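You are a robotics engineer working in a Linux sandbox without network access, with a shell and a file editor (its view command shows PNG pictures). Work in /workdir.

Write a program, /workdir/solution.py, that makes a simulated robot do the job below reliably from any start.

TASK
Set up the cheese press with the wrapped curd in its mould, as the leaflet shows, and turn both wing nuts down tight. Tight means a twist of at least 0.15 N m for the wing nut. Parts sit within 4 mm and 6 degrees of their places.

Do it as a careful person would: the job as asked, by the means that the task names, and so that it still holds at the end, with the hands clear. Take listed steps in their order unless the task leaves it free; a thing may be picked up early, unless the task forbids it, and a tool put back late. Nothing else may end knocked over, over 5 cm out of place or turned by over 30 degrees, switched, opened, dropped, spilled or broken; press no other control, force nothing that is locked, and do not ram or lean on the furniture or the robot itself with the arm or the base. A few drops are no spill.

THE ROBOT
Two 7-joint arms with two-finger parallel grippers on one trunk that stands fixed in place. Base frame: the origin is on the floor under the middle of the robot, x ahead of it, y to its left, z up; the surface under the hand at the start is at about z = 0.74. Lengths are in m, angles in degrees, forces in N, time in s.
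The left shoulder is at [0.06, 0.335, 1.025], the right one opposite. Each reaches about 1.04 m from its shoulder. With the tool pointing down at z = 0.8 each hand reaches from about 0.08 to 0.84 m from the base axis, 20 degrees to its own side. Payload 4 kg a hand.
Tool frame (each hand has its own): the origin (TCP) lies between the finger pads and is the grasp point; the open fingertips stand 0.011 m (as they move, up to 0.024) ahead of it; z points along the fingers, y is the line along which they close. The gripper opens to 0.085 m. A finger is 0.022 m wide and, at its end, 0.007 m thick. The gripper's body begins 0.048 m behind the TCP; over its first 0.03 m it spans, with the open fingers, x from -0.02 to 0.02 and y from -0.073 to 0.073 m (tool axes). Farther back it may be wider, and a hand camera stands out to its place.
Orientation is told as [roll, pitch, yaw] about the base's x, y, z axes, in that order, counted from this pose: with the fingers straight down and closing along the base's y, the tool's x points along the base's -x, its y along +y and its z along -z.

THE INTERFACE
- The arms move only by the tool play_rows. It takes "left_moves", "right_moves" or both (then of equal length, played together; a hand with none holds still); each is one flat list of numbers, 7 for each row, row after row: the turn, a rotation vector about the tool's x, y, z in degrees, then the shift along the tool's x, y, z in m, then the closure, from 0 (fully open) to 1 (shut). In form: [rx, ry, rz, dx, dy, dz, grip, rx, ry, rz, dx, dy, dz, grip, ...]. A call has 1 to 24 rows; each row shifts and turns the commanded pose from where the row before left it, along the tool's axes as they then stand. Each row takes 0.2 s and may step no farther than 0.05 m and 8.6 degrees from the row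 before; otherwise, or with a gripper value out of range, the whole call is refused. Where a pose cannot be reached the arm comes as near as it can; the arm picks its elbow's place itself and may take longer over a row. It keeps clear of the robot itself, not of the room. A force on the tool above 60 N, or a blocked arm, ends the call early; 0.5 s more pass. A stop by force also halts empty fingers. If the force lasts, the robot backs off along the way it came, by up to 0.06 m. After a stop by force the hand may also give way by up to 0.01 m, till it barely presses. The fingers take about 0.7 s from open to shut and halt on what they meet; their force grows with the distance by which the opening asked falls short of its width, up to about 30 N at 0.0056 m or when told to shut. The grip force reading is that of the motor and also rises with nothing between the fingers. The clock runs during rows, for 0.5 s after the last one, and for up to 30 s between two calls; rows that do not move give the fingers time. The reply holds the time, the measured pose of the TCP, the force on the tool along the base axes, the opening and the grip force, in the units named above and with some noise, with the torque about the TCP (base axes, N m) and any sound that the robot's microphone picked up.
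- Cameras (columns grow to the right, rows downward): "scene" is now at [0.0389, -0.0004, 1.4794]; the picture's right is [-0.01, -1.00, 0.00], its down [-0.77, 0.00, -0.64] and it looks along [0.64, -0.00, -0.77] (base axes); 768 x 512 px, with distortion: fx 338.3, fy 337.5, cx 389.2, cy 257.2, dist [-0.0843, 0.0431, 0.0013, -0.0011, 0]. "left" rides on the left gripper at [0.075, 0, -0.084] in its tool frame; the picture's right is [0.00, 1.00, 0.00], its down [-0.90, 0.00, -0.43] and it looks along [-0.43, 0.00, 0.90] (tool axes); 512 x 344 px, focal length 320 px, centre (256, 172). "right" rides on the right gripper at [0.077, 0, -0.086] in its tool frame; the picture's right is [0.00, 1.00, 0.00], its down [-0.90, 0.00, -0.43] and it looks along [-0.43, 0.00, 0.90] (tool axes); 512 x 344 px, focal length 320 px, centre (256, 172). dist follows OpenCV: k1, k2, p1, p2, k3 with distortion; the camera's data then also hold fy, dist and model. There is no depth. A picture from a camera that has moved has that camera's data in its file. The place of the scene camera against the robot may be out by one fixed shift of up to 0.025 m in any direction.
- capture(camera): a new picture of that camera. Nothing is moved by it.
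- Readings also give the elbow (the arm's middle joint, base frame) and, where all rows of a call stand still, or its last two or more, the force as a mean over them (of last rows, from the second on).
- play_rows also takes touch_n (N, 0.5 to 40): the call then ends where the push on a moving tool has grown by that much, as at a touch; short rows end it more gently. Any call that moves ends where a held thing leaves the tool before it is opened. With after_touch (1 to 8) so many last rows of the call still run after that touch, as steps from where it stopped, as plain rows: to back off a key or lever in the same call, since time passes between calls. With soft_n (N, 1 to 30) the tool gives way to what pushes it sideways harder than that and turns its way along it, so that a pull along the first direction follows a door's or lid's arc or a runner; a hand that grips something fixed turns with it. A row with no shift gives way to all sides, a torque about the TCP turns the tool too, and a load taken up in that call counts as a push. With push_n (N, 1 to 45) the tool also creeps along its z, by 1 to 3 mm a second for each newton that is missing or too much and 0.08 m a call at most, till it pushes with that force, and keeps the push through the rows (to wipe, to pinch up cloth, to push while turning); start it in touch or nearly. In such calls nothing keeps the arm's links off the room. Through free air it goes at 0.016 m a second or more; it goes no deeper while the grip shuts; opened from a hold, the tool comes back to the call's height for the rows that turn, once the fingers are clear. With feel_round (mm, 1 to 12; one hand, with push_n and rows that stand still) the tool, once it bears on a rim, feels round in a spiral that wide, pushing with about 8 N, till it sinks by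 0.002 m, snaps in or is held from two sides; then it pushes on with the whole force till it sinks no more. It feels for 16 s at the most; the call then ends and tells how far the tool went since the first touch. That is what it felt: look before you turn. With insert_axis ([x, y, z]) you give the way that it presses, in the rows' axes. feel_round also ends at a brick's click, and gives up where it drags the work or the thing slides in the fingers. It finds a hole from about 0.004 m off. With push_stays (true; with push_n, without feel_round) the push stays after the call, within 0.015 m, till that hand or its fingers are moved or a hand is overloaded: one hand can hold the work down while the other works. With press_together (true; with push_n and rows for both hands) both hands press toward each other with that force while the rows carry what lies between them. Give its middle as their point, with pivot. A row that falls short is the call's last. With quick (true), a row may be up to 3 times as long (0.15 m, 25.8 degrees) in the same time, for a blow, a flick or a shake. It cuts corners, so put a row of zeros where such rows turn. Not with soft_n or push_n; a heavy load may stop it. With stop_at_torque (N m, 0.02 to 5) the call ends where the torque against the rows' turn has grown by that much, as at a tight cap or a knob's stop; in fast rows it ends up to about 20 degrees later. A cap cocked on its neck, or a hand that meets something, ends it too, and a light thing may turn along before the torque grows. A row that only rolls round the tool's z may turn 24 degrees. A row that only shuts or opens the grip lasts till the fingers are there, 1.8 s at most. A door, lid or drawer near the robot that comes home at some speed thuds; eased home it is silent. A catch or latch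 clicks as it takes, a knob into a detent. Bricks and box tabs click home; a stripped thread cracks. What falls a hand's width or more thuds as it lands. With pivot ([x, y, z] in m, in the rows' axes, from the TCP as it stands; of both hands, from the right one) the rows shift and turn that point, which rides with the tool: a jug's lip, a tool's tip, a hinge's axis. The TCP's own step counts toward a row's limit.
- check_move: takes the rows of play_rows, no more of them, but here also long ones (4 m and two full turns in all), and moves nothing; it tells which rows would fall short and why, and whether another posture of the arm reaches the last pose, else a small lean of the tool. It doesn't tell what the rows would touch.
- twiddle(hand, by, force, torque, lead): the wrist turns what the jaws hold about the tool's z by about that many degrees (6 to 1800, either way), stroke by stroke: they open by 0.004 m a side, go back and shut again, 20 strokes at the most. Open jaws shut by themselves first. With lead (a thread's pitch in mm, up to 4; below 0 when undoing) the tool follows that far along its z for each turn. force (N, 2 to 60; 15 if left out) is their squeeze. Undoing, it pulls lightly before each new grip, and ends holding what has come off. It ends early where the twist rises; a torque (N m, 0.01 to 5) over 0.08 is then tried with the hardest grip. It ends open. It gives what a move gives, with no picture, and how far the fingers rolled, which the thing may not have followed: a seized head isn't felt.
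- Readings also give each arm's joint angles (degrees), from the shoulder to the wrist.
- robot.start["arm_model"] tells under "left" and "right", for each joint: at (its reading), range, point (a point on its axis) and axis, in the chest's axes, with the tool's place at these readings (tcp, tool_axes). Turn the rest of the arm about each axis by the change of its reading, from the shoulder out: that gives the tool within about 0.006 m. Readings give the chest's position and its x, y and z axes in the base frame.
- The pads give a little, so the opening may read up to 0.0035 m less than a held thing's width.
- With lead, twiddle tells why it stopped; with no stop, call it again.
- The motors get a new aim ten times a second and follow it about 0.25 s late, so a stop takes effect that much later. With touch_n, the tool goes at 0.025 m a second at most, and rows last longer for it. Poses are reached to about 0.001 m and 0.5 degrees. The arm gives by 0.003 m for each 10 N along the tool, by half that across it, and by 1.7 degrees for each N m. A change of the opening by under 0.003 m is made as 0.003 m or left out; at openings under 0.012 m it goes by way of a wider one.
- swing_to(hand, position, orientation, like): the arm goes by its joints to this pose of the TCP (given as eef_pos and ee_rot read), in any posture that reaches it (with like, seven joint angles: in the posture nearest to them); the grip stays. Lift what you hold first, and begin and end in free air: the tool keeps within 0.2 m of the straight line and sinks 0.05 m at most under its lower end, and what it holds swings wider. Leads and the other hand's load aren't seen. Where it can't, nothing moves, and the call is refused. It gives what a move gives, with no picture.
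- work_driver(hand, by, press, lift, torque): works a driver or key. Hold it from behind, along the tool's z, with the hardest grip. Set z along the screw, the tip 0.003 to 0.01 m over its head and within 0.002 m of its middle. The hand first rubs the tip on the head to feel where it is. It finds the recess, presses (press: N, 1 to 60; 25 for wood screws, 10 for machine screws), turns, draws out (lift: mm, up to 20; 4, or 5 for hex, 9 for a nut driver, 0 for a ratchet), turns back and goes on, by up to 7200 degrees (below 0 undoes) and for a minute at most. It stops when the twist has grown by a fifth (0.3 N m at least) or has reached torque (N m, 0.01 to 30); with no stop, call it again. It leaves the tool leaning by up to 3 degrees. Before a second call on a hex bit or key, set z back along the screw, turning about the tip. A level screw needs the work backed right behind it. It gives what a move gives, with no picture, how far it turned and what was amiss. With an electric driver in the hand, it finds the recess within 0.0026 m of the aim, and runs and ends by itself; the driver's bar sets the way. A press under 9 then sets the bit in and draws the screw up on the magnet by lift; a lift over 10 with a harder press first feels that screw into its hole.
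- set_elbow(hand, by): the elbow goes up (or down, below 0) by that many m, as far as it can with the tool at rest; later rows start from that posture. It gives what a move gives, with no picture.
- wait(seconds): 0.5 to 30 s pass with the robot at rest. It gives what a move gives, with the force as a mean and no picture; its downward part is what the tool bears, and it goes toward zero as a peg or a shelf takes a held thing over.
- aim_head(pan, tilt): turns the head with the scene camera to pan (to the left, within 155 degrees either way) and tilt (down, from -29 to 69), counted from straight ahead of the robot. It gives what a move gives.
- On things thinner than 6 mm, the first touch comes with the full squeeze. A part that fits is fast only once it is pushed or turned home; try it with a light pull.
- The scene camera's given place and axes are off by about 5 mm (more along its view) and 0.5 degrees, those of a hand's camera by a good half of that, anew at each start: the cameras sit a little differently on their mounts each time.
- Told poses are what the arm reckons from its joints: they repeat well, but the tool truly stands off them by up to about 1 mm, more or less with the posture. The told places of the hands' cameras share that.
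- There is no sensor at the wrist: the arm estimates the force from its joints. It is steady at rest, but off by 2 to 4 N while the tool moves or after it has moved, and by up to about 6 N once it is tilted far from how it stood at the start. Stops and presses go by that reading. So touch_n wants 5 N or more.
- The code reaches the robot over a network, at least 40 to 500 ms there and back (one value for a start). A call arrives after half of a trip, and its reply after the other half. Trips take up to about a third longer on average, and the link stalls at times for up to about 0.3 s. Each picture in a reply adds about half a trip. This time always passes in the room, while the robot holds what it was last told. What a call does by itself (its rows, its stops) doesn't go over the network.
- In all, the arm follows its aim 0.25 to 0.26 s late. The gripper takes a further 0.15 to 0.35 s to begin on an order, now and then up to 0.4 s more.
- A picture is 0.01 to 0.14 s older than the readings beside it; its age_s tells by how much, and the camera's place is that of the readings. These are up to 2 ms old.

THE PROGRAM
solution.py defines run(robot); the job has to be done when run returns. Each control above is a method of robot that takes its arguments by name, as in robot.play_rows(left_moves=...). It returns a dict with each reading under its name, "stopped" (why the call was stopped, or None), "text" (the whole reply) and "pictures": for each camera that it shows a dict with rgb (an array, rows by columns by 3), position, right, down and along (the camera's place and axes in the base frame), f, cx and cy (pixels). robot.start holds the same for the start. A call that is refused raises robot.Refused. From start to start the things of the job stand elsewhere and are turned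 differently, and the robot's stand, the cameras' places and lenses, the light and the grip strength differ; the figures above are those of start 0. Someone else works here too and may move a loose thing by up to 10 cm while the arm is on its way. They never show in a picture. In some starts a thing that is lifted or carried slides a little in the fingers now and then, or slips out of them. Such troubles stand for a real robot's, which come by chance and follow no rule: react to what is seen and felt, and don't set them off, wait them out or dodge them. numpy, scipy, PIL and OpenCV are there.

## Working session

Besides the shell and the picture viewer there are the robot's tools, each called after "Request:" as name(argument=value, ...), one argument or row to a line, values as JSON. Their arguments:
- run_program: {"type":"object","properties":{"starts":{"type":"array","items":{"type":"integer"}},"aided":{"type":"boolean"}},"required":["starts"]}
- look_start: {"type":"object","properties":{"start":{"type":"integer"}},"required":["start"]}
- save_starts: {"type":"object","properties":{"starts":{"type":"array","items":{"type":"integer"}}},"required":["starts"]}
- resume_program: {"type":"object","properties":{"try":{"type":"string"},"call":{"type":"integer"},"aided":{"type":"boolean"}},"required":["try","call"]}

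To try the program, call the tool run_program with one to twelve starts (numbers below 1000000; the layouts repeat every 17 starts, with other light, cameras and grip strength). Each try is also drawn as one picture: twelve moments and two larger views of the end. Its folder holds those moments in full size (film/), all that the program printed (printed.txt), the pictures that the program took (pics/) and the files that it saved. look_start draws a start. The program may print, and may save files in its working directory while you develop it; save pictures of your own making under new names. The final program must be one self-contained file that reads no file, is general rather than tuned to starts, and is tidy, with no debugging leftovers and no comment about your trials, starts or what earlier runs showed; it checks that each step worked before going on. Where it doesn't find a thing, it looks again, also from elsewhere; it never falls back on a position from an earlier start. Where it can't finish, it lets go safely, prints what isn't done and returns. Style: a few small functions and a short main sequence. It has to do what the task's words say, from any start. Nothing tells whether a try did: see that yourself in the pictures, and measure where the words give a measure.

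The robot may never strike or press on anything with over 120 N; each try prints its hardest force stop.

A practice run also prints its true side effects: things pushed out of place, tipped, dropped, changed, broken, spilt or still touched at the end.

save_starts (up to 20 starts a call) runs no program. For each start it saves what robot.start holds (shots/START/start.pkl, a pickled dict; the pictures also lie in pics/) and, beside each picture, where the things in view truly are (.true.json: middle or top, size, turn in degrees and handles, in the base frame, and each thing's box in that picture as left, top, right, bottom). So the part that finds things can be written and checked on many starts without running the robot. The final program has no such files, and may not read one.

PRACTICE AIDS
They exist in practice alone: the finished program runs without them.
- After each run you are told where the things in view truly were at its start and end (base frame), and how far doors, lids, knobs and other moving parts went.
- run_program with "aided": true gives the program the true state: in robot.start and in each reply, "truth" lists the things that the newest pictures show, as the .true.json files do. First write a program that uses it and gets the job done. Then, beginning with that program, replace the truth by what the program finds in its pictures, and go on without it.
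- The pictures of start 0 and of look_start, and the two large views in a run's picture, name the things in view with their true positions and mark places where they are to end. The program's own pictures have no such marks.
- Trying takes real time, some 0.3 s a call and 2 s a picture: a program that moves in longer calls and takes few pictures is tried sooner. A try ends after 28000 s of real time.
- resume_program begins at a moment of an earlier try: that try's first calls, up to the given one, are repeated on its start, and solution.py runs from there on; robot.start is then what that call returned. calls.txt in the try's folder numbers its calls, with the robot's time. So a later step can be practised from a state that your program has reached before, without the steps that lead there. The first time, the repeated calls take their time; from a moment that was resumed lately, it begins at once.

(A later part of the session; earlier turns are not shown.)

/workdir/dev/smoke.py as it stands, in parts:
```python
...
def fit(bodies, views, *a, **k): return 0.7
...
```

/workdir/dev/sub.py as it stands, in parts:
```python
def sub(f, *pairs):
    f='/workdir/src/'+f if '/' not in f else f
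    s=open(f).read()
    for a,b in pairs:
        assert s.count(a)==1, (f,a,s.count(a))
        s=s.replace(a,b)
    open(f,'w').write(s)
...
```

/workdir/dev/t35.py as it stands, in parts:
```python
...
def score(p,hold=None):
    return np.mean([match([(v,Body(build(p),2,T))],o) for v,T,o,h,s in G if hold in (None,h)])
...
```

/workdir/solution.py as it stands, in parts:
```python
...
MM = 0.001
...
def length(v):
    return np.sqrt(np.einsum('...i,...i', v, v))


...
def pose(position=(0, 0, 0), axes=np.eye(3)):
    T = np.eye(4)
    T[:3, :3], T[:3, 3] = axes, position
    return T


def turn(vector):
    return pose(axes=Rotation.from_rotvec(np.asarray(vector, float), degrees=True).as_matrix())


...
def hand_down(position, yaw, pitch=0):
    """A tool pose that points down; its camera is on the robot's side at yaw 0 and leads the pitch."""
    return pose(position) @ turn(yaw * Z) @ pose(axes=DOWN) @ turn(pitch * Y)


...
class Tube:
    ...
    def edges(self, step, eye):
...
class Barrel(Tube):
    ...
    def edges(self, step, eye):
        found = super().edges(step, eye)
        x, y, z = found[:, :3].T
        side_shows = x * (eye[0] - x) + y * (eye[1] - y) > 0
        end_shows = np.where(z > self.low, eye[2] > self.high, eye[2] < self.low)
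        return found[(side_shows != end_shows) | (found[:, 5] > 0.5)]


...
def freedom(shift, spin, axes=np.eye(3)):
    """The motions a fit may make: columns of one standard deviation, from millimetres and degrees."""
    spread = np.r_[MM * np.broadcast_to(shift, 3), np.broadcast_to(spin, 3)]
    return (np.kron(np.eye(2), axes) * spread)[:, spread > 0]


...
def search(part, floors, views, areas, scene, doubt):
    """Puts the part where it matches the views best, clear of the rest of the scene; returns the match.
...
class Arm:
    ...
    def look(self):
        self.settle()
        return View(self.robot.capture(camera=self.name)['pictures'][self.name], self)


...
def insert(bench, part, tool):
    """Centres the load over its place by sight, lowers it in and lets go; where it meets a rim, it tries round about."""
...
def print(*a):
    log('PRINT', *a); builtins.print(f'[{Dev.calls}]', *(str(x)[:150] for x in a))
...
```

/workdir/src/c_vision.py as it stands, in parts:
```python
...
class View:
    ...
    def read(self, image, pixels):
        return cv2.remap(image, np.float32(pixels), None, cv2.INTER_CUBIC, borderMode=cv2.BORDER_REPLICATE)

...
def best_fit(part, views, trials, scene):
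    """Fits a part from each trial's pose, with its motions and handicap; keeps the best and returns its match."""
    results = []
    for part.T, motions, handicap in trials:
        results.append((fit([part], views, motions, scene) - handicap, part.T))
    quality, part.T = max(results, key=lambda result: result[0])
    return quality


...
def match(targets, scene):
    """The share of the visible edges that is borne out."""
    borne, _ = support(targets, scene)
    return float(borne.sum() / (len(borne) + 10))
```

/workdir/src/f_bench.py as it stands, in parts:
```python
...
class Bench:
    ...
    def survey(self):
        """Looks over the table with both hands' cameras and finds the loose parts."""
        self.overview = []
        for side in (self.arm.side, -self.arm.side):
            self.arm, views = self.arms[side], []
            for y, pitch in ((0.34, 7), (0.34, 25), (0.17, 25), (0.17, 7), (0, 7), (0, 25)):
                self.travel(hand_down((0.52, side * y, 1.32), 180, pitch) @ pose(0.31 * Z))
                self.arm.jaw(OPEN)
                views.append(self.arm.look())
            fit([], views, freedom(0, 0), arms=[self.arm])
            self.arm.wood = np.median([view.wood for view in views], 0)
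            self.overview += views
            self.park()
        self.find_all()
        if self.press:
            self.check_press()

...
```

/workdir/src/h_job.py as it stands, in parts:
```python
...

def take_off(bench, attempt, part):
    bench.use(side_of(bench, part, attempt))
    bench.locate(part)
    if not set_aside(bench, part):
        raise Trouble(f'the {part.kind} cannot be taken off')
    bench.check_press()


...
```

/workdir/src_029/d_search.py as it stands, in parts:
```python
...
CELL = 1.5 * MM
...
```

```bash
cd /workdir && grep "=====\|PRINT\|seated False\|plan \|put_down\|FINAL\|Trace\|stopped" runs/036_start111/log.txt | cut -c1-220
```

```text
[829 0s p0] ===== put_on bar real 25 cpu 1
[889 1010s p11] seated False [ 5.7  0.3 90.4] block [0.3295 0.0435 0.8314] tilt 0.3 yaw 15.2 ERR [-0.5  0.4  1.4] foot 1.3 true tilt 0 yaw 18.0
[889 1010s p11] ===== take_off bar real 90 cpu 8
[903 1027s p14] plan bar 1s left grip 0 | [0.3293 0.0199 0.8907] lean 0 q [ 21.  31. -40. 106.  24.  53.  18.] | [0.5398 0.0717 0.7745] lean 0 q [  7.  56. -40.  84.  41.  55. -28.]
[927 1057s p16]     play_rows stopped in row 9 (left hand): touch
[928 1058s p16]     play_rows stopped in row 3 (left hand): touch
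[929 1060s p16] put_down [0.5417 0.0801 0.7769] lean 0
[950 1080s p20] seated False [ 4.7  0.4 75.7] follower [0.3292 0.0425 0.8164] tilt 0.3 yaw -30.5 ERR [-0.8  0.4  0.6] foot 0.3 true tilt 0 yaw 137.0
[950 1080s p20] ===== take_off block real 169 cpu 14
[964 1095s p23] plan block 1s left grip 0 | [0.3296 0.0433 0.8695] lean 0 q [ 18.  31. -40. 111.  26.  48.  17.] | [0.5249 0.1607 0.7877] lean 0 q [ -4.  51. -40.  95.  40.  50.   7.]
[988 1127s p25]     play_rows stopped in row 8 (left hand): touch
[989 1128s p25]     play_rows stopped in row 3 (left hand): touch
[990 1129s p25] put_down [0.525  0.1598 0.7932] lean 0
[1011 1149s p29] seated False [ 5.   0.1 76.5] follower [0.3295 0.0427 0.8169] tilt 0.4 yaw -30.5 ERR [-0.4  0.6  1.1] foot 0.8 true tilt 0 yaw 137.0
[1011 1149s p29] ===== take_off follower real 243 cpu 19
[1025 1165s p32] plan follower 2s left grip 0 | [0.3296 0.0426 0.8653] lean 0 q [ 18.  32. -40. 111.  27.  47. -43.] | [0.6045 0.1612 0.7974] lean 0 q [ -3.  57. -40.  77.  38.  60.  17.]
[1050 1197s p34]     play_rows stopped in row 3 (left hand): touch
[1051 1199s p34]     play_rows stopped in row 3 (left hand): touch
[1052 1200s p34] put_down [0.6046 0.1607 0.7987] lean 0
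[1074 1222s p38] ===== put_on follower real 319 cpu 27
[1090 1240s p41] plan follower 2s left grip 0 | [0.605  0.1609 0.7981] lean 0 q [ -3.  57. -40.  77.  38.  60. -88.] | [0.33   0.0385 0.8651] lean 0 q [ 19.  32. -40. 110.  27.  48.  92.]
[1152 1310s p49] ===== put_on block real 407 cpu 35
[1168 1328s p52] plan block 1s left grip 0 | [0.525  0.1596 0.7884] lean 0 q [  -4.   51.  -40.   94.   40.   50. -128.] | [0.3297 0.038  0.8697] lean 0 q [ 19.  31. -40. 110.  27.  48. 107.]
[1209 1380s p56]     play_rows stopped in row 6 (left hand): touch
[1231 1400s p60] ===== put_on bar real 498 cpu 44
[1246 1417s p63] plan bar 0s left grip 0 | [0.507  0.0799 0.7757] lean 0 q [  6.  53. -40.  91.  41.  51. 119.] | [0.3294 0.0206 0.8902] lean 0 q [ 21.  31. -40. 106.  24.  52.  18.]
[1282 1456s p67]     play_rows stopped in row 5 (left hand): touch
[1306 1479s p71] ===== put_on nut real 582 cpu 50
[1341 1526s p78] plan nut 0s right
[1341 1526s p78] plan nut 3s right grip 1 | [ 0.5851 -0.2391  0.774 ] lean 0 q [-12.  55. -40.  87.  41.  53.  38.] | [ 0.6055 -0.0519  0.775 ] lean 75 q [-23.  83. -40.  78. -45.  51. 138.]
[1361 1555s p80]     play_rows stopped in row 9 (right hand): touch
[1362 1556s p80]     play_rows stopped in row 3 (right hand): touch
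[1363 1558s p80] put_down [ 0.605  -0.0494  0.7783] lean 75
[1378 1575s p83] plan nut 1s right grip 0 | [ 0.6049 -0.0387  0.7787] lean 0 q [ 11.  63. -40.  64.  39.  65. -29.] | [ 0.3306 -0.0406  0.9187] lean 0 q [ 18.  26. -40. 106.  20.  55.  -7.]
[1410 1614s p87]     play_rows stopped in row 5 (right hand): touch
[1411 1615s p87]     play_rows stopped in row 3 (right hand): touch
[1423 1626s p89]     play_rows stopped in row 8 (right hand): touch
[1442 1647s p93] ===== put_on nut real 756 cpu 67
[1455 1667s p96] plan nut 0s right
[1455 1667s p96] plan nut 3s right grip 2 | [ 0.4557 -0.0733  0.7661] lean 3 q [  9.  50. -40. 103.  49.  44. -81.] | [ 0.5245 -0.1609  0.7743] lean 0 q [  -4.   52.  -40.   95.   42.   49. -114.]
[1477 1698s p98]     play_rows stopped in row 9 (right hand): touch
[1478 1700s p98]     play_rows stopped in row 3 (right hand): touch
[1479 1701s p98] put_down [ 0.5273 -0.1591  0.7755] lean 0
[1494 1720s p101] plan nut 0s right
[1494 1720s p101] plan nut 3s right grip 1 | [ 0.523  -0.1687  0.7736] lean 0 q [ -5.  52. -40.  96.  42.  49.   6.] | [ 0.5306 -0.167   0.7728] lean 0 q [ -5.  53. -40.  94.  42.  49.  67.]
[1503 1736s p102]     play_rows stopped in row 14 (right hand): touch
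[1512 1748s p103]     play_rows stopped in row 9 (right hand): touch
[1513 1749s p103]     play_rows stopped in row 3 (right hand): touch
[1514 1751s p103] put_down [ 0.5316 -0.1662  0.7717] lean 0
[1528 1768s p106] plan nut 0s right
[1528 1768s p106] plan nut 1s right grip 1 | [ 0.5317 -0.1662  0.7738] lean 0 q [  -4.   53.  -40.   94.   42.   50. -111.] | [ 0.5316 -0.0495  0.7749] lean 75 q [-14.  88. -40.  57. -23.  81. 127.]
[1550 1803s p108]     play_rows stopped in row 8 (right hand): touch
[1551 1804s p108]     play_rows stopped in row 3 (right hand): touch
[1552 1806s p108] put_down [ 0.5312 -0.0482  0.778 ] lean 75
[1566 1823s p111] plan nut 2s right grip 0 | [ 0.529  -0.0391  0.7785] lean 0 q [ 11.  57. -40.  82.  40.  56. -51.] | [0.3316 0.1148 0.9184] lean 0 q [  36.   41.  -40.   81.   27.   68. -125.]
[1622 1897s p119] PRINT Not done: a nut is not tight; a nut is not tight
[1622 1897s p119] FINAL dish [-0.2 -1.  27.2] mould [ 0.1 -1.  30.3] curd [ 1.6  0.6 36.2] follower [ 0.5 -0.2 75.7] block [ 0.  -1.2 90.6] bar [  0.3  -0.3 124.4] nut [-77.8   0.4 149.8] nut [ 77.9   0.2 149.8]
```

```bash
cd /workdir && python - <<'E'
import sys, re; sys.path.insert(0, 'dev')
import sub as S
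S.sub('f_bench.py', ('''        """Looks over the table with both hands' cameras and finds the loose parts."""
        self.overview = []
''', '''        """Looks over the table with both hands' cameras, each time from other places, and finds the loose parts."""
        inward, self.overview = self.chance.uniform(0, 0.05) if self.overview else 0, []
'''), ('hand_down((0.52, side * y, 1.32), 180, pitch)', 'hand_down((0.52, side * (y - inward), 1.32), 180, pitch)'))
S.sub('c_vision.py', ('''"""Fits a part from each trial's pose, with its motions and handicap; keeps the best and returns its match."""''',
 '''"""Fits a part from each candidate (a pose, its motions, a handicap); keeps the best and returns its match."""'''))
for f in ('c_vision', 'f_bench', 'h_job'):
    p = f'src/{f}.py'; s = open(p).read(); open(p, 'w').write(re.sub(r'\btrials\b', 'candidates', s))
E
./mk.sh final; awk 'length > 120 {print FILENAME": "FNR": "length": "$0}' src/*.py
python - <<'E'
import ast, re, collections
s = open('/workdir/solution.py').read(); t = ast.parse(s)
names = {n.name for n in ast.walk(t) if isinstance(n, (ast.FunctionDef, ast.ClassDef))} | {n.id for n in ast.walk(t) if isinstance(n, ast.Name) and isinstance(n.ctx, ast.Store)} | {n.attr for n in ast.walk(t) if isinstance(n, ast.Attribute) and isinstance(n.ctx, ast.Store)}
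used = collections.Counter([n.id for n in ast.walk(t) if isinstance(n, ast.Name) and isinstance(n.ctx, ast.Load)] + [n.attr for n in ast.walk(t) if isinstance(n, ast.Attribute) and isinstance(n.ctx, ast.Load)])
print('unused', sorted(n for n in names if not used[n]))
print('longest', sorted(((n.end_lineno - n.lineno + 1, n.name) for n in ast.walk(t) if isinstance(n, ast.FunctionDef)), reverse=True)[:8])
print([l for l in s.split('\n') if re.search(r'\b(open\(|truth|pickle|debug|TODO)', l)])
E
```

```text
src/d_search.py: 55: 122:         along, diagonal, share = (cv2.filter2D(layer, -1, stencil, borderType=cv2.BORDER_CONSTANT) for layer, stencil in (
src/d_search.py: 62: 121:         yield score[i, j], share[i, j], pose([*(corners[0] + CELL * np.array([j, i])), 0]) @ turn(yaw[i, j] * Z) @ body.T
src/h_job.py: 10: 122:     if fit([twin], [arm.look()], freedom((3, 3, 0), 0), others) < part.seen or length(twin.centre - part.centre) > 3 * MM:
src/h_job.py: 47: 121:     """Centres the load over its place by sight, lowers it in and lets go; where it meets a rim, it tries round about."""
unused ['_', 'run']
longest [(28, 'fit'), (25, 'scan'), (23, 'tighten'), (22, 'plan_shove'), (22, 'edge_marks'), (20, 'insert'), (20, 'flat_maps'), (19, 'pick')]
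[]
```

```bash
cd /workdir && python - <<'E'
import sys; sys.path.insert(0, 'dev')
import sub as S
S.sub('d_search.py', ('''        along, diagonal, share = (cv2.filter2D(layer, -1, stencil, borderType=cv2.BORDER_CONSTANT) for layer, stencil in (
            (edges[..., 0], outline.real), (edges[..., 1], outline.imag), (tint, face / face.sum())))
''', '''        pairs = (edges[..., 0], outline.real), (edges[..., 1], outline.imag), (tint, face / face.sum())
        along, diagonal, share = (cv2.filter2D(layer, -1, stencil, borderType=cv2.BORDER_CONSTANT)
                                  for layer, stencil in pairs)
'''), ('''        yield score[i, j], share[i, j], pose([*(corners[0] + CELL * np.array([j, i])), 0]) @ turn(yaw[i, j] * Z) @ body.T
''', '''        place = pose([*(corners[0] + CELL * np.array([j, i])), 0])
        yield score[i, j], share[i, j], place @ turn(yaw[i, j] * Z) @ body.T
'''))
S.sub('h_job.py', ('''    if fit([twin], [arm.look()], freedom((3, 3, 0), 0), others) < part.seen or length(twin.centre - part.centre) > 3 * MM:
''', '''    quality = fit([twin], [arm.look()], freedom((3, 3, 0), 0), others)
    if quality < part.seen or length(twin.centre - part.centre) > 3 * MM:
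'''), ('''"""Centres the load over its place by sight, lowers it in and lets go; where it meets a rim, it tries round about."""''',
 '''"""Centres the load over its place by sight, lowers it in and lets go; if it meets a rim, it feels round about."""'''),
 ('''def take_off(bench, attempt, part):
''', '''def take_off(bench, attempt, part):
    """Moves the uppermost part of the press back to the board."""
'''))
E
awk 'length > 120 {print FILENAME": "FNR}' src/*.py; export OMP_NUM_THREADS=1 OPENBLAS_NUM_THREADS=1; ./mk.sh && timeout 500 python dev/smoke.py 3 2>&1 | tail -5; timeout 300 python dev/t17.py 5 2>&1 | tail -14; ./mk.sh final; cp -r src src_037; cp solution.py final_037.py; python -m py_compile solution.py; tail -32 solution.py
```

```text
[1132] The press is set up and both nuts are tight.
done 795 43s
            print(f'Mishap: {mishap}')
    raise Trouble('a step failed again and again')


def stack(bench):
    """Puts the parts on in order; if those above the curd get pushed askew, they come off and go on afresh."""
    patience = 10
    while len(bench.press) < len(bench.parts):
        persist(bench, put_on, bench.parts[len(bench.press)])
        while patience and not all(seated(bench, part, 3.3 * MM) for part in bench.press[4:]):
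            patience -= 1
            persist(bench, take_off, bench.press.pop())


def report(bench):
    missing = [f'the {part.kind} is not in its place' for part in bench.parts[1:]
               if part not in bench.press or part.kind not in ('curd', 'follower') and not seated(bench, part)]
    missing += ['a nut is not tight' for nut in bench.nuts if nut not in bench.tight]
    print('Not done: ' + '; '.join(missing) if missing else 'The press is set up and both nuts are tight.')


def run(robot):
    bench = Bench(robot)
    with contextlib.suppress(*bench.mishaps):
        persist(bench, look_round)
        persist(bench, place_base)
        stack(bench)
        for step, nut in itertools.product((run_down, tighten), bench.nuts):
            persist(bench, step, nut)
    with contextlib.suppress(*bench.mishaps):
        let_go(bench)
    report(bench)
```

```bash
cd /workdir && export OMP_NUM_THREADS=1 OPENBLAS_NUM_THREADS=1; rm -f data/poses_5.pkl; timeout 400 python dev/t17.py 5 2>&1 | tail -14; cmp solution.py final_037.py && echo "solution.py is the final build"
```

```text
5 bas 0.74 0/0 | dis 0.74 1/0 | mou 0.74 0/0 | cur 0.47 1/0 | fol 0.63 1/0 | blo 0.86 1/0 | bar 0.79 0/0 | nut 0.49 0/4 | nut 0.48 1/5 nuts apart 0.094 206
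solution.py is the final build
```

Request:
run_program(
  starts=[113,114,115,116,117,118,119,120,121,122,123,124],
  aided=false,
)

```text
start 113: the program ran to its end; ended at 2075 s after 1585 calls; force stops 0; side effects: none; picture: runs/037_start113/film.png
truly, at the start (base frame, m): cheese press base middle [0.685, -0.04, 0.831], turned -90.0 degrees; drip dish middle [0.731, 0.231, 0.758], turned -46.0 degrees; cheese mould middle [0.798, -0.22, 0.78], turned 43.0 degrees; wrapped curd middle [0.533, -0.308, 0.769], turned -166.0 degrees; wooden follower middle [0.557, 0.246, 0.769], turned 9.0 degrees; push block middle [0.54, 0.13, 0.766], turned -111.0 degrees; pressing bar middle [0.57, -0.04, 0.768], turned -90.0 degrees; wing nut middle [0.532, -0.206, 0.758], turned 170.0 degrees; wing nut middle [0.641, -0.193, 0.758], turned -113.0 degrees; cheese press parts board middle [0.655, -0.04, 0.749], turned -90.0 degrees
truly, at the end (base frame, m): cheese press base middle [0.384, 0.021, 0.822], turned 76.0 degrees; drip dish middle [0.384, 0.022, 0.775], turned -76.0 degrees; cheese mould middle [0.384, 0.022, 0.803], turned -179.0 degrees; wooden follower middle [0.383, 0.022, 0.836], turned -34.0 degrees; push block middle [0.383, 0.022, 0.847], turned -139.0 degrees; pressing bar middle [0.384, 0.022, 0.873], turned -104.0 degrees; wing nut middle [0.403, 0.097, 0.893], turned 148.0 degrees; wing nut middle [0.365, -0.054, 0.894], turned -6.0 degrees; teal t-shirt middle [0.658, -0.589, 0.775], its own corners (two of the hem, then the upper outer ends) [[0.683, -0.649, 0.741], [0.636, -0.599, 0.741], [0.669, -0.483, 0.741], [0.698, -0.565, 0.741]], the middle of its top edge [0.68, -0.573, 0.817], 17% lying open
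Mishap: stopped in row 2 (left hand): the held thing left the tool; the commanded pose is now the measured one
Mishap: stopped in row 5 (right hand): the held thing left the tool; the commanded pose is now the measured one
The press is set up and both nuts are tight.

start 114: the program ran to its end; ended at 4544 s after 2923 calls; force stops 0; side effects: none; picture: runs/037_start114/film.png
truly, at the start (base frame, m): cheese press base middle [0.683, 0.055, 0.831], turned 98.0 degrees; drip dish middle [0.662, 0.278, 0.758], turned -99.0 degrees; cheese mould middle [0.694, -0.183, 0.782], turned -96.0 degrees; wrapped curd middle [0.636, -0.35, 0.766], turned -82.0 degrees; wooden follower middle [0.472, 0.235, 0.766], turned -53.0 degrees; push block middle [0.533, 0.114, 0.766], turned 32.0 degrees; pressing bar middle [0.525, -0.025, 0.768], turned -91.0 degrees; wing nut middle [0.424, -0.182, 0.749], turned -135.0 degrees; wing nut middle [0.531, -0.318, 0.758], turned -56.0 degrees; cheese press parts board middle [0.61, -0.026, 0.749], turned -91.0 degrees
truly, at the end (base frame, m): 
Mishap: stopped in row 4 (right hand): the held thing left the tool; the commanded pose is now the measured one
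Mishap: the bar is not in its place
Mishap: the bar is not in its place
Mishap: the bar is not in its place
Mishap: the bar is not in its place
Mishap: the bar is not in its place
Mishap: the bar is not in its place
Mishap: the bar is not in its place
Not done: the bar is not in its place; the nut is not in its place; the nut is not in its place; a nut is not tight; a nut is not tight

start 115: the program ran to its end; ended at 1823 s after 1275 calls; force stops 0; side effects: none; picture: runs/037_start115/film.png
truly, at the start (base frame, m): cheese press base middle [0.699, 0.114, 0.831], turned -91.0 degrees; drip dish middle [0.708, 0.434, 0.757], turned 118.0 degrees; cheese mould middle [0.742, -0.052, 0.782], turned 30.0 degrees; wrapped curd middle [0.631, -0.204, 0.767], turned 165.0 degrees; wooden follower middle [0.566, 0.372, 0.769], turned -14.0 degrees; push block middle [0.552, 0.282, 0.766], turned -69.0 degrees; pressing bar middle [0.584, 0.115, 0.768], turned -91.0 degrees; wing nut middle [0.497, -0.057, 0.749], turned 109.0 degrees; wing nut middle [0.57, -0.154, 0.758], turned -73.0 degrees; cheese press parts board middle [0.669, 0.114, 0.749], turned -91.0 degrees; teal t-shirt middle [0.659, -0.439, 0.775], its own corners (two of the hem, then the upper outer ends) [[0.683, -0.499, 0.741], [0.636, -0.449, 0.741], [0.669, -0.333, 0.741], [0.698, -0.415, 0.741]], the middle of its top edge [0.68, -0.423, 0.817], 17% lying open
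truly, at the end (base frame, m): cheese press base middle [0.377, 0.114, 0.822], turned 102.0 degrees; drip dish middle [0.377, 0.114, 0.775], turned 25.0 degrees; cheese mould middle [0.377, 0.114, 0.803], turned 59.0 degrees; wooden follower middle [0.377, 0.114, 0.836], turned -47.0 degrees; push block middle [0.377, 0.115, 0.847], turned 2.0 degrees; pressing bar middle [0.376, 0.115, 0.873], turned -79.0 degrees; wing nut middle [0.361, 0.191, 0.893], turned 158.0 degrees; wing nut middle [0.393, 0.038, 0.894], turned -137.0 degrees; teal t-shirt middle [0.659, -0.439, 0.775], its own corners (two of the hem, then the upper outer ends) [[0.683, -0.499, 0.741], [0.636, -0.449, 0.741], [0.669, -0.333, 0.741], [0.698, -0.415, 0.741]], the middle of its top edge [0.68, -0.423, 0.817], 17% lying open; cheese press parts board middle [0.669, 0.114, 0.749], turned -91.0 degrees
The press is set up and both nuts are tight.

start 116: the program ran to its end; ended at 2110 s after 1561 calls; force stops 0; side effects: none; picture: runs/037_start116/film.png
truly, at the start (base frame, m): cheese press base middle [0.715, -0.031, 0.831], turned -168.0 degrees; drip dish middle [0.733, 0.262, 0.758], turned 144.0 degrees; cheese mould middle [0.728, -0.188, 0.782], turned 86.0 degrees; wrapped curd middle [0.643, -0.272, 0.769], turned -178.0 degrees; wooden follower middle [0.585, 0.278, 0.767], turned 152.0 degrees; push block middle [0.514, 0.127, 0.763], turned 106.0 degrees; pressing bar middle [0.57, -0.04, 0.768], turned -90.0 degrees; wing nut middle [0.492, -0.144, 0.749], turned 106.0 degrees; wing nut middle [0.755, -0.286, 0.758], turned 4.0 degrees; cheese press parts board middle [0.655, -0.04, 0.749], turned -90.0 degrees
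truly, at the end (base frame, m): cheese press base middle [0.372, 0.036, 0.822], turned -89.0 degrees; drip dish middle [0.371, 0.036, 0.775], turned 129.0 degrees; cheese mould middle [0.371, 0.036, 0.803], turned 133.0 degrees; wooden follower middle [0.372, 0.036, 0.836], turned -163.0 degrees; push block middle [0.372, 0.036, 0.847], turned -177.0 degrees; pressing bar middle [0.373, 0.037, 0.873], turned -89.0 degrees; wing nut middle [0.371, 0.114, 0.894], turned 74.0 degrees; wing nut middle [0.374, -0.042, 0.893], turned 44.0 degrees; teal t-shirt middle [0.658, -0.589, 0.775], its own corners (two of the hem, then the upper outer ends) [[0.683, -0.649, 0.741], [0.636, -0.599, 0.741], [0.669, -0.483, 0.741], [0.698, -0.565, 0.741]], the middle of its top edge [0.68, -0.573, 0.817], 17% lying open
Mishap: stopped in row 6 (left hand): the held thing left the tool; the commanded pose is now the measured one
Mishap: stopped in row 16 (right hand): the held thing left the tool; the commanded pose is now the measured one
The press is set up and both nuts are tight.

start 117: the program ran to its end; ended at 2012 s after 1539 calls; force stops 0; side effects: none; picture: runs/037_start117/film.png
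truly, at the start (base frame, m): cheese press base middle [0.723, -0.053, 0.831], turned -81.0 degrees; drip dish middle [0.727, 0.21, 0.758], turned -24.0 degrees; cheese mould middle [0.777, -0.242, 0.782], turned 92.0 degrees; wrapped curd middle [0.617, -0.336, 0.769], turned -145.0 degrees; wooden follower middle [0.523, 0.214, 0.766], turned -142.0 degrees; push block middle [0.607, 0.19, 0.766], turned -47.0 degrees; pressing bar middle [0.577, -0.033, 0.768], turned -91.0 degrees; wing nut middle [0.554, -0.191, 0.758], turned 81.0 degrees; wing nut middle [0.516, -0.304, 0.749], turned 10.0 degrees; cheese press parts board middle [0.662, -0.034, 0.749], turned -91.0 degrees
truly, at the end (base frame, m): cheese press base middle [0.394, 0.028, 0.822], turned -98.0 degrees; drip dish middle [0.395, 0.028, 0.775], turned -146.0 degrees; cheese mould middle [0.394, 0.028, 0.803], turned 84.0 degrees; wooden follower middle [0.394, 0.029, 0.836], turned -27.0 degrees; push block middle [0.394, 0.029, 0.847], turned -115.0 degrees; pressing bar middle [0.393, 0.028, 0.873], turned -98.0 degrees; wing nut middle [0.405, 0.105, 0.893], turned 112.0 degrees; wing nut middle [0.383, -0.05, 0.893], turned 96.0 degrees; teal t-shirt middle [0.658, -0.589, 0.775], its own corners (two of the hem, then the upper outer ends) [[0.683, -0.649, 0.741], [0.636, -0.599, 0.741], [0.669, -0.483, 0.741], [0.698, -0.565, 0.741]], the middle of its top edge [0.68, -0.573, 0.817], 17% lying open
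Mishap: stopped in row 4 (left hand): the held thing left the tool; the commanded pose is now the measured one
Mishap: stopped in row 4 (right hand): the held thing left the tool; the commanded pose is now the measured one
The press is set up and both nuts are tight.

start 118: the program ran to its end; ended at 1592 s after 1211 calls; force stops 0; side effects: none; picture: runs/037_start118/film.png
truly, at the start (base frame, m): cheese press base middle [0.685, 0.01, 0.831], turned -90.0 degrees; drip dish middle [0.704, 0.287, 0.758], turned 5.0 degrees; cheese mould middle [0.805, -0.204, 0.778], turned 80.0 degrees; wrapped curd middle [0.678, -0.242, 0.769], turned -76.0 degrees; wooden follower middle [0.597, 0.3, 0.769], turned -177.0 degrees; push block middle [0.55, 0.19, 0.766], turned 22.0 degrees; pressing bar middle [0.57, 0.01, 0.768], turned -90.0 degrees; wing nut middle [0.627, -0.177, 0.758], turned 102.0 degrees; wing nut middle [0.755, -0.275, 0.758], turned -37.0 degrees; cheese press parts board middle [0.655, 0.01, 0.749], turned -90.0 degrees; teal t-shirt middle [0.658, -0.539, 0.775], its own corners (two of the hem, then the upper outer ends) [[0.683, -0.599, 0.741], [0.636, -0.549, 0.741], [0.669, -0.433, 0.741], [0.698, -0.515, 0.741]], the middle of its top edge [0.68, -0.523, 0.817], 17% lying open
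truly, at the end (base frame, m): cheese press base middle [0.391, 0.03, 0.822], turned -93.0 degrees; drip dish middle [0.392, 0.031, 0.775], turned 63.0 degrees; cheese mould middle [0.391, 0.031, 0.803], turned -102.0 degrees; wooden follower middle [0.391, 0.031, 0.836], turned 105.0 degrees; push block middle [0.391, 0.031, 0.847], turned 20.0 degrees; pressing bar middle [0.392, 0.029, 0.873], turned -93.0 degrees; wing nut middle [0.395, 0.108, 0.894], turned -80.0 degrees; wing nut middle [0.387, -0.048, 0.893], turned -23.0 degrees; teal t-shirt middle [0.658, -0.539, 0.775], its own corners (two of the hem, then the upper outer ends) [[0.683, -0.599, 0.741], [0.636, -0.549, 0.741], [0.669, -0.433, 0.741], [0.698, -0.515, 0.741]], the middle of its top edge [0.68, -0.523, 0.817], 17% lying open
The press is set up and both nuts are tight.

start 119: the program ran to its end; ended at 2221 s after 1311 calls; force stops 0; side effects: none; picture: runs/037_start119/film.png
truly, at the start (base frame, m): cheese press base middle [0.632, -0.018, 0.831], turned -87.0 degrees; drip dish middle [0.63, 0.207, 0.758], turned -87.0 degrees; cheese mould middle [0.662, -0.192, 0.782], turned -87.0 degrees; wrapped curd middle [0.495, -0.312, 0.769], turned -176.0 degrees; wooden follower middle [0.468, 0.231, 0.769], turned -164.0 degrees; push block middle [0.473, 0.105, 0.766], turned -175.0 degrees; pressing bar middle [0.518, -0.025, 0.768], turned -87.0 degrees; wing nut middle [0.494, -0.175, 0.758], turned 42.0 degrees; wing nut middle [0.637, -0.291, 0.758], turned -81.0 degrees; cheese press parts board middle [0.603, -0.02, 0.749], turned -87.0 degrees
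truly, at the end (base frame, m): cheese press base middle [0.327, 0.025, 0.822], turned 76.0 degrees; drip dish middle [0.328, 0.025, 0.775], turned 110.0 degrees; cheese mould middle [0.327, 0.025, 0.803], turned -70.0 degrees; wooden follower middle [0.328, 0.024, 0.836], turned -118.0 degrees; push block middle [0.328, 0.025, 0.847], turned -100.0 degrees; pressing bar middle [0.327, 0.026, 0.873], turned -104.0 degrees; wing nut middle [0.308, -0.051, 0.894], turned 43.0 degrees; wing nut middle [0.346, 0.101, 0.893], turned 79.0 degrees; teal t-shirt middle [0.608, -0.589, 0.775], its own corners (two of the hem, then the upper outer ends) [[0.633, -0.649, 0.741], [0.586, -0.599, 0.741], [0.619, -0.483, 0.741], [0.648, -0.565, 0.741]], the middle of its top edge [0.63, -0.573, 0.817], 17% lying open
The press is set up and both nuts are tight.

start 120: the program ran to its end; ended at 1604 s after 1220 calls; force stops 0; side effects: none; picture: runs/037_start120/film.png
truly, at the start (base frame, m): cheese press base middle [0.645, 0.103, 0.831], turned -89.0 degrees; drip dish middle [0.707, 0.36, 0.758], turned 73.0 degrees; cheese mould middle [0.661, -0.08, 0.782], turned 62.0 degrees; wrapped curd middle [0.719, -0.181, 0.769], turned -88.0 degrees; wooden follower middle [0.517, 0.372, 0.769], turned 6.0 degrees; push block middle [0.495, 0.275, 0.766], turned -171.0 degrees; pressing bar middle [0.53, 0.101, 0.768], turned -89.0 degrees; wing nut middle [0.433, -0.168, 0.749], turned 176.0 degrees; wing nut middle [0.53, -0.179, 0.758], turned 48.0 degrees; cheese press parts board middle [0.615, 0.103, 0.749], turned -89.0 degrees
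truly, at the end (base frame, m): cheese press base middle [0.348, 0.037, 0.822], turned 97.0 degrees; drip dish middle [0.35, 0.036, 0.775], turned -115.0 degrees; cheese mould middle [0.35, 0.036, 0.803], turned 113.0 degrees; wooden follower middle [0.349, 0.036, 0.836], turned -139.0 degrees; push block middle [0.348, 0.036, 0.847], turned 31.0 degrees; pressing bar middle [0.348, 0.038, 0.873], turned -84.0 degrees; wing nut middle [0.34, 0.115, 0.893], turned 135.0 degrees; wing nut middle [0.357, -0.04, 0.894], turned -61.0 degrees; teal t-shirt middle [0.609, -0.489, 0.775], its own corners (two of the hem, then the upper outer ends) [[0.633, -0.549, 0.741], [0.586, -0.498, 0.741], [0.62, -0.383, 0.741], [0.648, -0.464, 0.741]], the middle of its top edge [0.63, -0.473, 0.817], 17% lying open; cheese press parts board middle [0.615, 0.103, 0.749], turned -89.0 degrees
The press is set up and both nuts are tight.

start 121: the program ran to its end; ended at 1592 s after 1234 calls; force stops 0; side effects: none; picture: runs/037_start121/film.png
truly, at the start (base frame, m): cheese press base middle [0.7, -0.001, 0.831], turned 96.0 degrees; drip dish middle [0.691, 0.235, 0.758], turned -35.0 degrees; cheese mould middle [0.712, -0.192, 0.782], turned 142.0 degrees; wrapped curd middle [0.654, -0.277, 0.769], turned -110.0 degrees; wooden follower middle [0.545, 0.323, 0.766], turned 73.0 degrees; push block middle [0.536, 0.155, 0.766], turned -16.0 degrees; pressing bar middle [0.525, 0.001, 0.768], turned -93.0 degrees; wing nut middle [0.423, -0.046, 0.749], turned 107.0 degrees; wing nut middle [0.496, -0.279, 0.758], turned 92.0 degrees; cheese press parts board middle [0.61, -0.003, 0.749], turned -93.0 degrees; teal t-shirt middle [0.608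, -0.539, 0.775], its own corners (two of the hem, then the upper outer ends) [[0.633, -0.599, 0.741], [0.586, -0.549, 0.741], [0.619, -0.433, 0.741], [0.648, -0.515, 0.741]], the middle of its top edge [0.63, -0.523, 0.817], 17% lying open
truly, at the end (base frame, m): cheese press base middle [0.358, 0.147, 0.822], turned 86.0 degrees; drip dish middle [0.359, 0.148, 0.775], turned -146.0 degrees; cheese mould middle [0.358, 0.148, 0.803], turned -163.0 degrees; wooden follower middle [0.359, 0.148, 0.836], turned 55.0 degrees; push block middle [0.359, 0.147, 0.847], turned -66.0 degrees; pressing bar middle [0.359, 0.146, 0.873], turned -95.0 degrees; wing nut middle [0.352, 0.07, 0.893], turned 146.0 degrees; wing nut middle [0.364, 0.225, 0.894], turned -58.0 degrees; teal t-shirt middle [0.608, -0.539, 0.775], its own corners (two of the hem, then the upper outer ends) [[0.633, -0.599, 0.741], [0.586, -0.549, 0.741], [0.619, -0.433, 0.741], [0.648, -0.515, 0.741]], the middle of its top edge [0.63, -0.523, 0.817], 17% lying open
The press is set up and both nuts are tight.

start 122: the program ran to its end; ended at 1793 s after 1212 calls; force stops 0; side effects: none; picture: runs/037_start122/film.png
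truly, at the start (base frame, m): cheese press base middle [0.63, 0.004, 0.831], turned -90.0 degrees; drip dish middle [0.702, 0.243, 0.758], turned 104.0 degrees; cheese mould middle [0.698, -0.174, 0.782], turned -170.0 degrees; wrapped curd middle [0.671, -0.301, 0.769], turned 43.0 degrees; wooden follower middle [0.504, 0.324, 0.766], turned 69.0 degrees; push block middle [0.492, 0.158, 0.766], turned -14.0 degrees; pressing bar middle [0.515, 0.003, 0.768], turned -90.0 degrees; wing nut middle [0.452, -0.103, 0.751], turned 74.0 degrees; wing nut middle [0.562, -0.27, 0.758], turned -80.0 degrees; cheese press parts board middle [0.6, 0.004, 0.749], turned -90.0 degrees; teal t-shirt middle [0.608, -0.539, 0.775], its own corners (two of the hem, then the upper outer ends) [[0.633, -0.599, 0.741], [0.586, -0.549, 0.741], [0.619, -0.433, 0.741], [0.648, -0.515, 0.741]], the middle of its top edge [0.63, -0.523, 0.817], 17% lying open
truly, at the end (base frame, m): cheese press base middle [0.311, 0.02, 0.822], turned 99.0 degrees; drip dish middle [0.312, 0.02, 0.775], turned -8.0 degrees; cheese mould middle [0.312, 0.02, 0.803], turned 19.0 degrees; wooden follower middle [0.312, 0.02, 0.836], turned 172.0 degrees; push block middle [0.311, 0.021, 0.847], turned -21.0 degrees; pressing bar middle [0.309, 0.02, 0.873], turned -81.0 degrees; wing nut middle [0.323, -0.057, 0.894], turned -106.0 degrees; wing nut middle [0.298, 0.097, 0.893], turned -122.0 degrees; teal t-shirt middle [0.608, -0.539, 0.775], its own corners (two of the hem, then the upper outer ends) [[0.633, -0.599, 0.741], [0.586, -0.549, 0.741], [0.619, -0.433, 0.741], [0.648, -0.515, 0.741]], the middle of its top edge [0.63, -0.523, 0.817], 17% lying open
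The press is set up and both nuts are tight.

start 123: the program ran to its end; ended at 2303 s after 1711 calls; force stops 0; side effects: none; picture: runs/037_start123/film.png
truly, at the start (base frame, m): cheese press base middle [0.687, -0.097, 0.831], turned -88.0 degrees; drip dish middle [0.661, 0.198, 0.758], turned 54.0 degrees; cheese mould middle [0.724, -0.285, 0.782], turned -165.0 degrees; wrapped curd middle [0.544, -0.393, 0.769], turned -2.0 degrees; wooden follower middle [0.534, 0.144, 0.769], turned 169.0 degrees; push block middle [0.533, 0.057, 0.766], turned 63.0 degrees; pressing bar middle [0.572, -0.1, 0.768], turned -88.0 degrees; wing nut middle [0.478, -0.162, 0.749], turned 175.0 degrees; wing nut middle [0.755, -0.377, 0.758], turned -70.0 degrees; cheese press parts board middle [0.657, -0.097, 0.749], turned -88.0 degrees
truly, at the end (base frame, m): cheese press base middle [0.394, 0.034, 0.822], turned -89.0 degrees; drip dish middle [0.394, 0.033, 0.775], turned 25.0 degrees; cheese mould middle [0.393, 0.034, 0.803], turned -119.0 degrees; wooden follower middle [0.393, 0.033, 0.836], turned 126.0 degrees; push block middle [0.393, 0.034, 0.847], turned 4.0 degrees; pressing bar middle [0.394, 0.033, 0.873], turned 91.0 degrees; wing nut middle [0.396, -0.044, 0.893], turned 30.0 degrees; wing nut middle [0.392, 0.111, 0.894], turned -51.0 degrees; teal t-shirt middle [0.658, -0.639, 0.775], its own corners (two of the hem, then the upper outer ends) [[0.683, -0.699, 0.741], [0.636, -0.649, 0.741], [0.669, -0.533, 0.741], [0.698, -0.615, 0.741]], the middle of its top edge [0.68, -0.623, 0.817], 17% lying open; cheese press parts board middle [0.657, -0.097, 0.749], turned -88.0 degrees
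Mishap: stopped in row 4 (right hand): the held thing left the tool; the commanded pose is now the measured one
Mishap: stopped in row 13 (right hand): the held thing left the tool; the commanded pose is now the measured one
Mishap: stopped in row 10 (right hand): the held thing left the tool; the commanded pose is now the measured one
The press is set up and both nuts are tight.

start 124: the program ran to its end; ended at 2087 s after 1512 calls; force stops 0; side effects: none; picture: runs/037_start124/film.png
truly, at the start (base frame, m): cheese press base middle [0.634, -0.074, 0.831], turned -91.0 degrees; drip dish middle [0.704, 0.194, 0.758], turned -22.0 degrees; cheese mould middle [0.693, -0.287, 0.782], turned 161.0 degrees; wrapped curd middle [0.596, -0.272, 0.769], turned -106.0 degrees; wooden follower middle [0.527, 0.173, 0.769], turned -71.0 degrees; push block middle [0.485, 0.075, 0.766], turned 25.0 degrees; pressing bar middle [0.519, -0.073, 0.768], turned -91.0 degrees; wing nut middle [0.486, -0.234, 0.758], turned 39.0 degrees; wing nut middle [0.463, -0.324, 0.749], turned 116.0 degrees; cheese press parts board middle [0.604, -0.074, 0.749], turned -91.0 degrees
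truly, at the end (base frame, m): cheese press base middle [0.345, 0.027, 0.822], turned -90.0 degrees; drip dish middle [0.344, 0.028, 0.775], turned -37.0 degrees; cheese mould middle [0.345, 0.027, 0.803], turned 106.0 degrees; wooden follower middle [0.345, 0.026, 0.836], turned -71.0 degrees; push block middle [0.345, 0.026, 0.847], turned 1.0 degrees; pressing bar middle [0.345, 0.027, 0.873], turned -91.0 degrees; wing nut middle [0.344, -0.051, 0.893], turned -87.0 degrees; wing nut middle [0.345, 0.105, 0.894], turned 179.0 degrees; teal t-shirt middle [0.608, -0.639, 0.775], its own corners (two of the hem, then the upper outer ends) [[0.633, -0.699, 0.741], [0.586, -0.649, 0.741], [0.619, -0.533, 0.741], [0.648, -0.615, 0.741]], the middle of its top edge [0.63, -0.623, 0.817], 17% lying open; cheese press parts board middle [0.605, -0.074, 0.749], turned -90.0 degrees
Mishap: stopped in row 4 (left hand): the held thing left the tool; the commanded pose is now the measured one
Mishap: stopped in row 9 (right hand): the held thing left the tool; the commanded pose is now the measured one
The press is set up and both nuts are tight.
```

```bash
cd /workdir; ls runs/037_start114 runs/037_start114/film; ls runs/037_start114/pics | wc -l; cat runs/037_start114/printed.txt; head -3 runs/037_start114/calls.txt; grep -c capture runs/037_start114/calls.txt
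```

```text
runs/037_start114:
calls.txt
film
film.png
pics
printed.txt
solution.py

runs/037_start114/film:
00_0s.png
01_95s.png
02_226s.png
03_430s.png
04_730s.png
05_1054s.png
06_1632s.png
07_2270s.png
08_2806s.png
09_3295s.png
10_4049s.png
11_4544s.png
944
Mishap: stopped in row 4 (right hand): the held thing left the tool; the commanded pose is now the measured one
Mishap: the bar is not in its place
Mishap: the bar is not in its place
Mishap: the bar is not in its place
Mishap: the bar is not in its place
Mishap: the bar is not in its place
Mishap: the bar is not in its place
Mishap: the bar is not in its place
Not done: the bar is not in its place; the nut is not in its place; the nut is not in its place; a nut is not tight; a nut is not tight
1 0.1 s check_move
2 5.1 s play_rows
3 5.8 s play_rows
469
```

View /workdir/runs/037_start114/film.png

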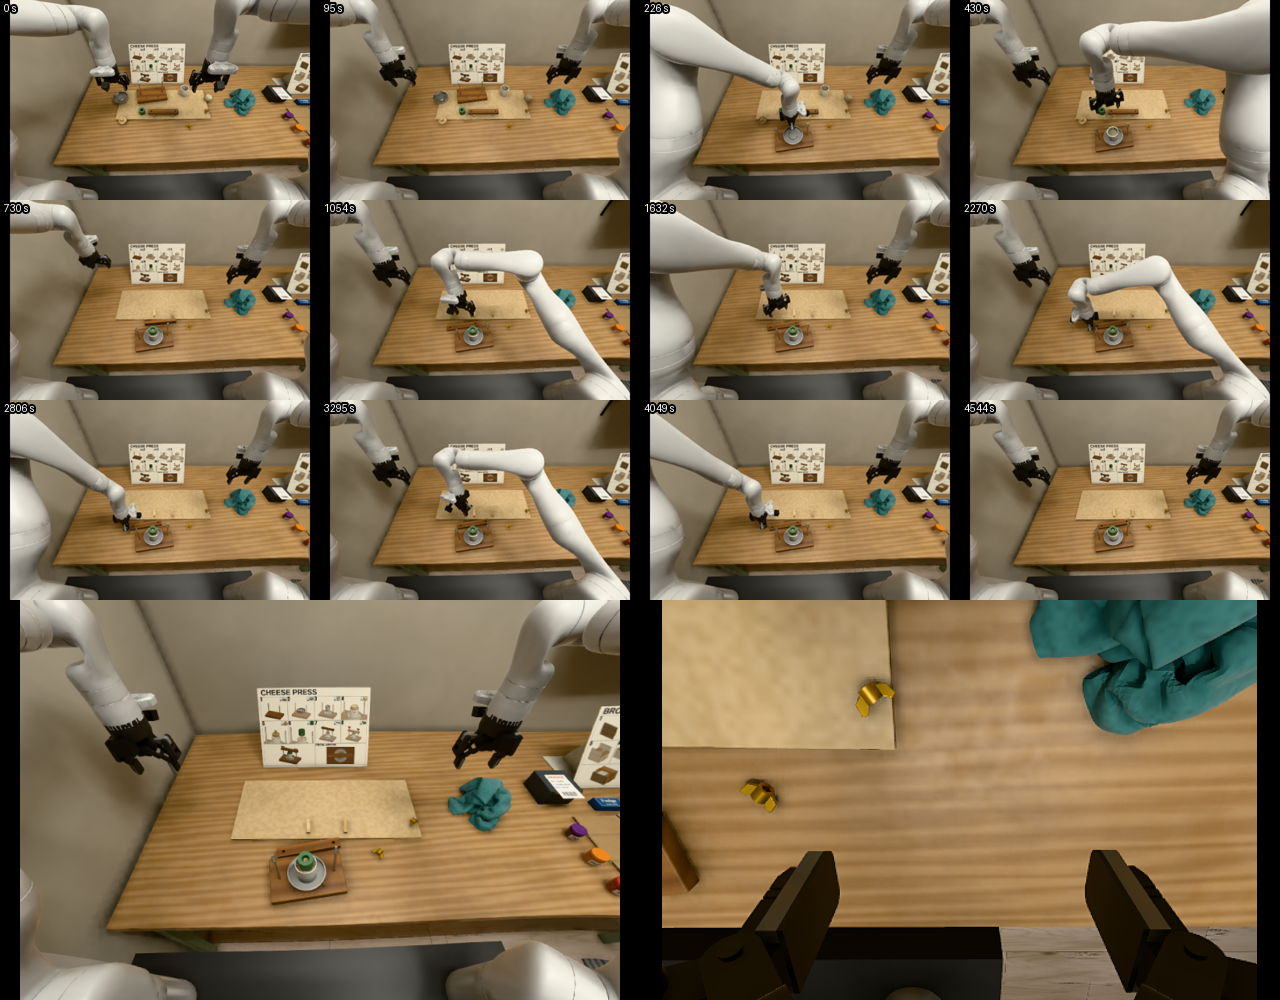

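```bash
cd /workdir && grep -n capture runs/037_start114/calls.txt | sed -n '88,130p' | awk '{printf "%d:%s(%ss) ", NR+87, $1, $2}'; echo; python - <<'E'
import cv2, glob, os, numpy as np
fs = [f for f in sorted(glob.glob('runs/037_start114/pics/*.png'), key=lambda f: int(os.path.basename(f).split('_')[0])) if not os.path.basename(f).startswith('000')]
ks = [90, 91, 92, 108, 109, 110, 111, 112, 113, 114, 115, 116]
ims = []
for k in ks:
    im = cv2.imread(fs[k - 1]); cv2.putText(im, f'{k} {os.path.basename(fs[k-1])}', (5, 20), 0, 0.6, (255, 255, 255), 2); ims.append(im)
cv2.imwrite('pics/m.png', np.vstack([np.hstack(ims[i:i + 3]) for i in range(0, 12, 3)]))
E
```

```text
88:583:583(652.8s) 89:588:588(663.3s) 90:592:592(667.6s) 91:596:596(671.9s) 92:601:601(678.1s) 93:611:611(690.0s) 94:624:624(706.0s) 95:628:628(709.3s) 96:632:632(712.4s) 97:636:636(715.2s) 98:640:640(718.2s) 99:644:644(720.9s) 100:651:651(728.0s) 101:655:655(730.7s) 102:660:660(734.3s) 103:664:664(737.0s) 104:668:668(740.1s) 105:672:672(742.8s) 106:686:686(767.6s) 107:691:691(772.1s) 108:696:696(776.7s) 109:701:701(781.2s) 110:709:709(794.5s) 111:713:713(798.5s) 112:717:717(802.4s) 113:721:721(806.4s) 114:726:726(816.5s) 115:730:730(820.8s) 116:734:734(825.3s) 117:747:747(876.4s) 118:751:751(881.4s) 119:755:755(885.9s) 120:767:767(937.8s) 121:771:771(942.1s) 122:775:775(946.4s) 123:780:780(956.6s) 124:784:784(960.9s) 125:788:788(965.2s) 126:800:800(1015.0s) 127:804:804(1019.3s) 128:808:808(1023.8s) 129:813:813(1061.1s) 130:817:817(1065.4s) 
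```

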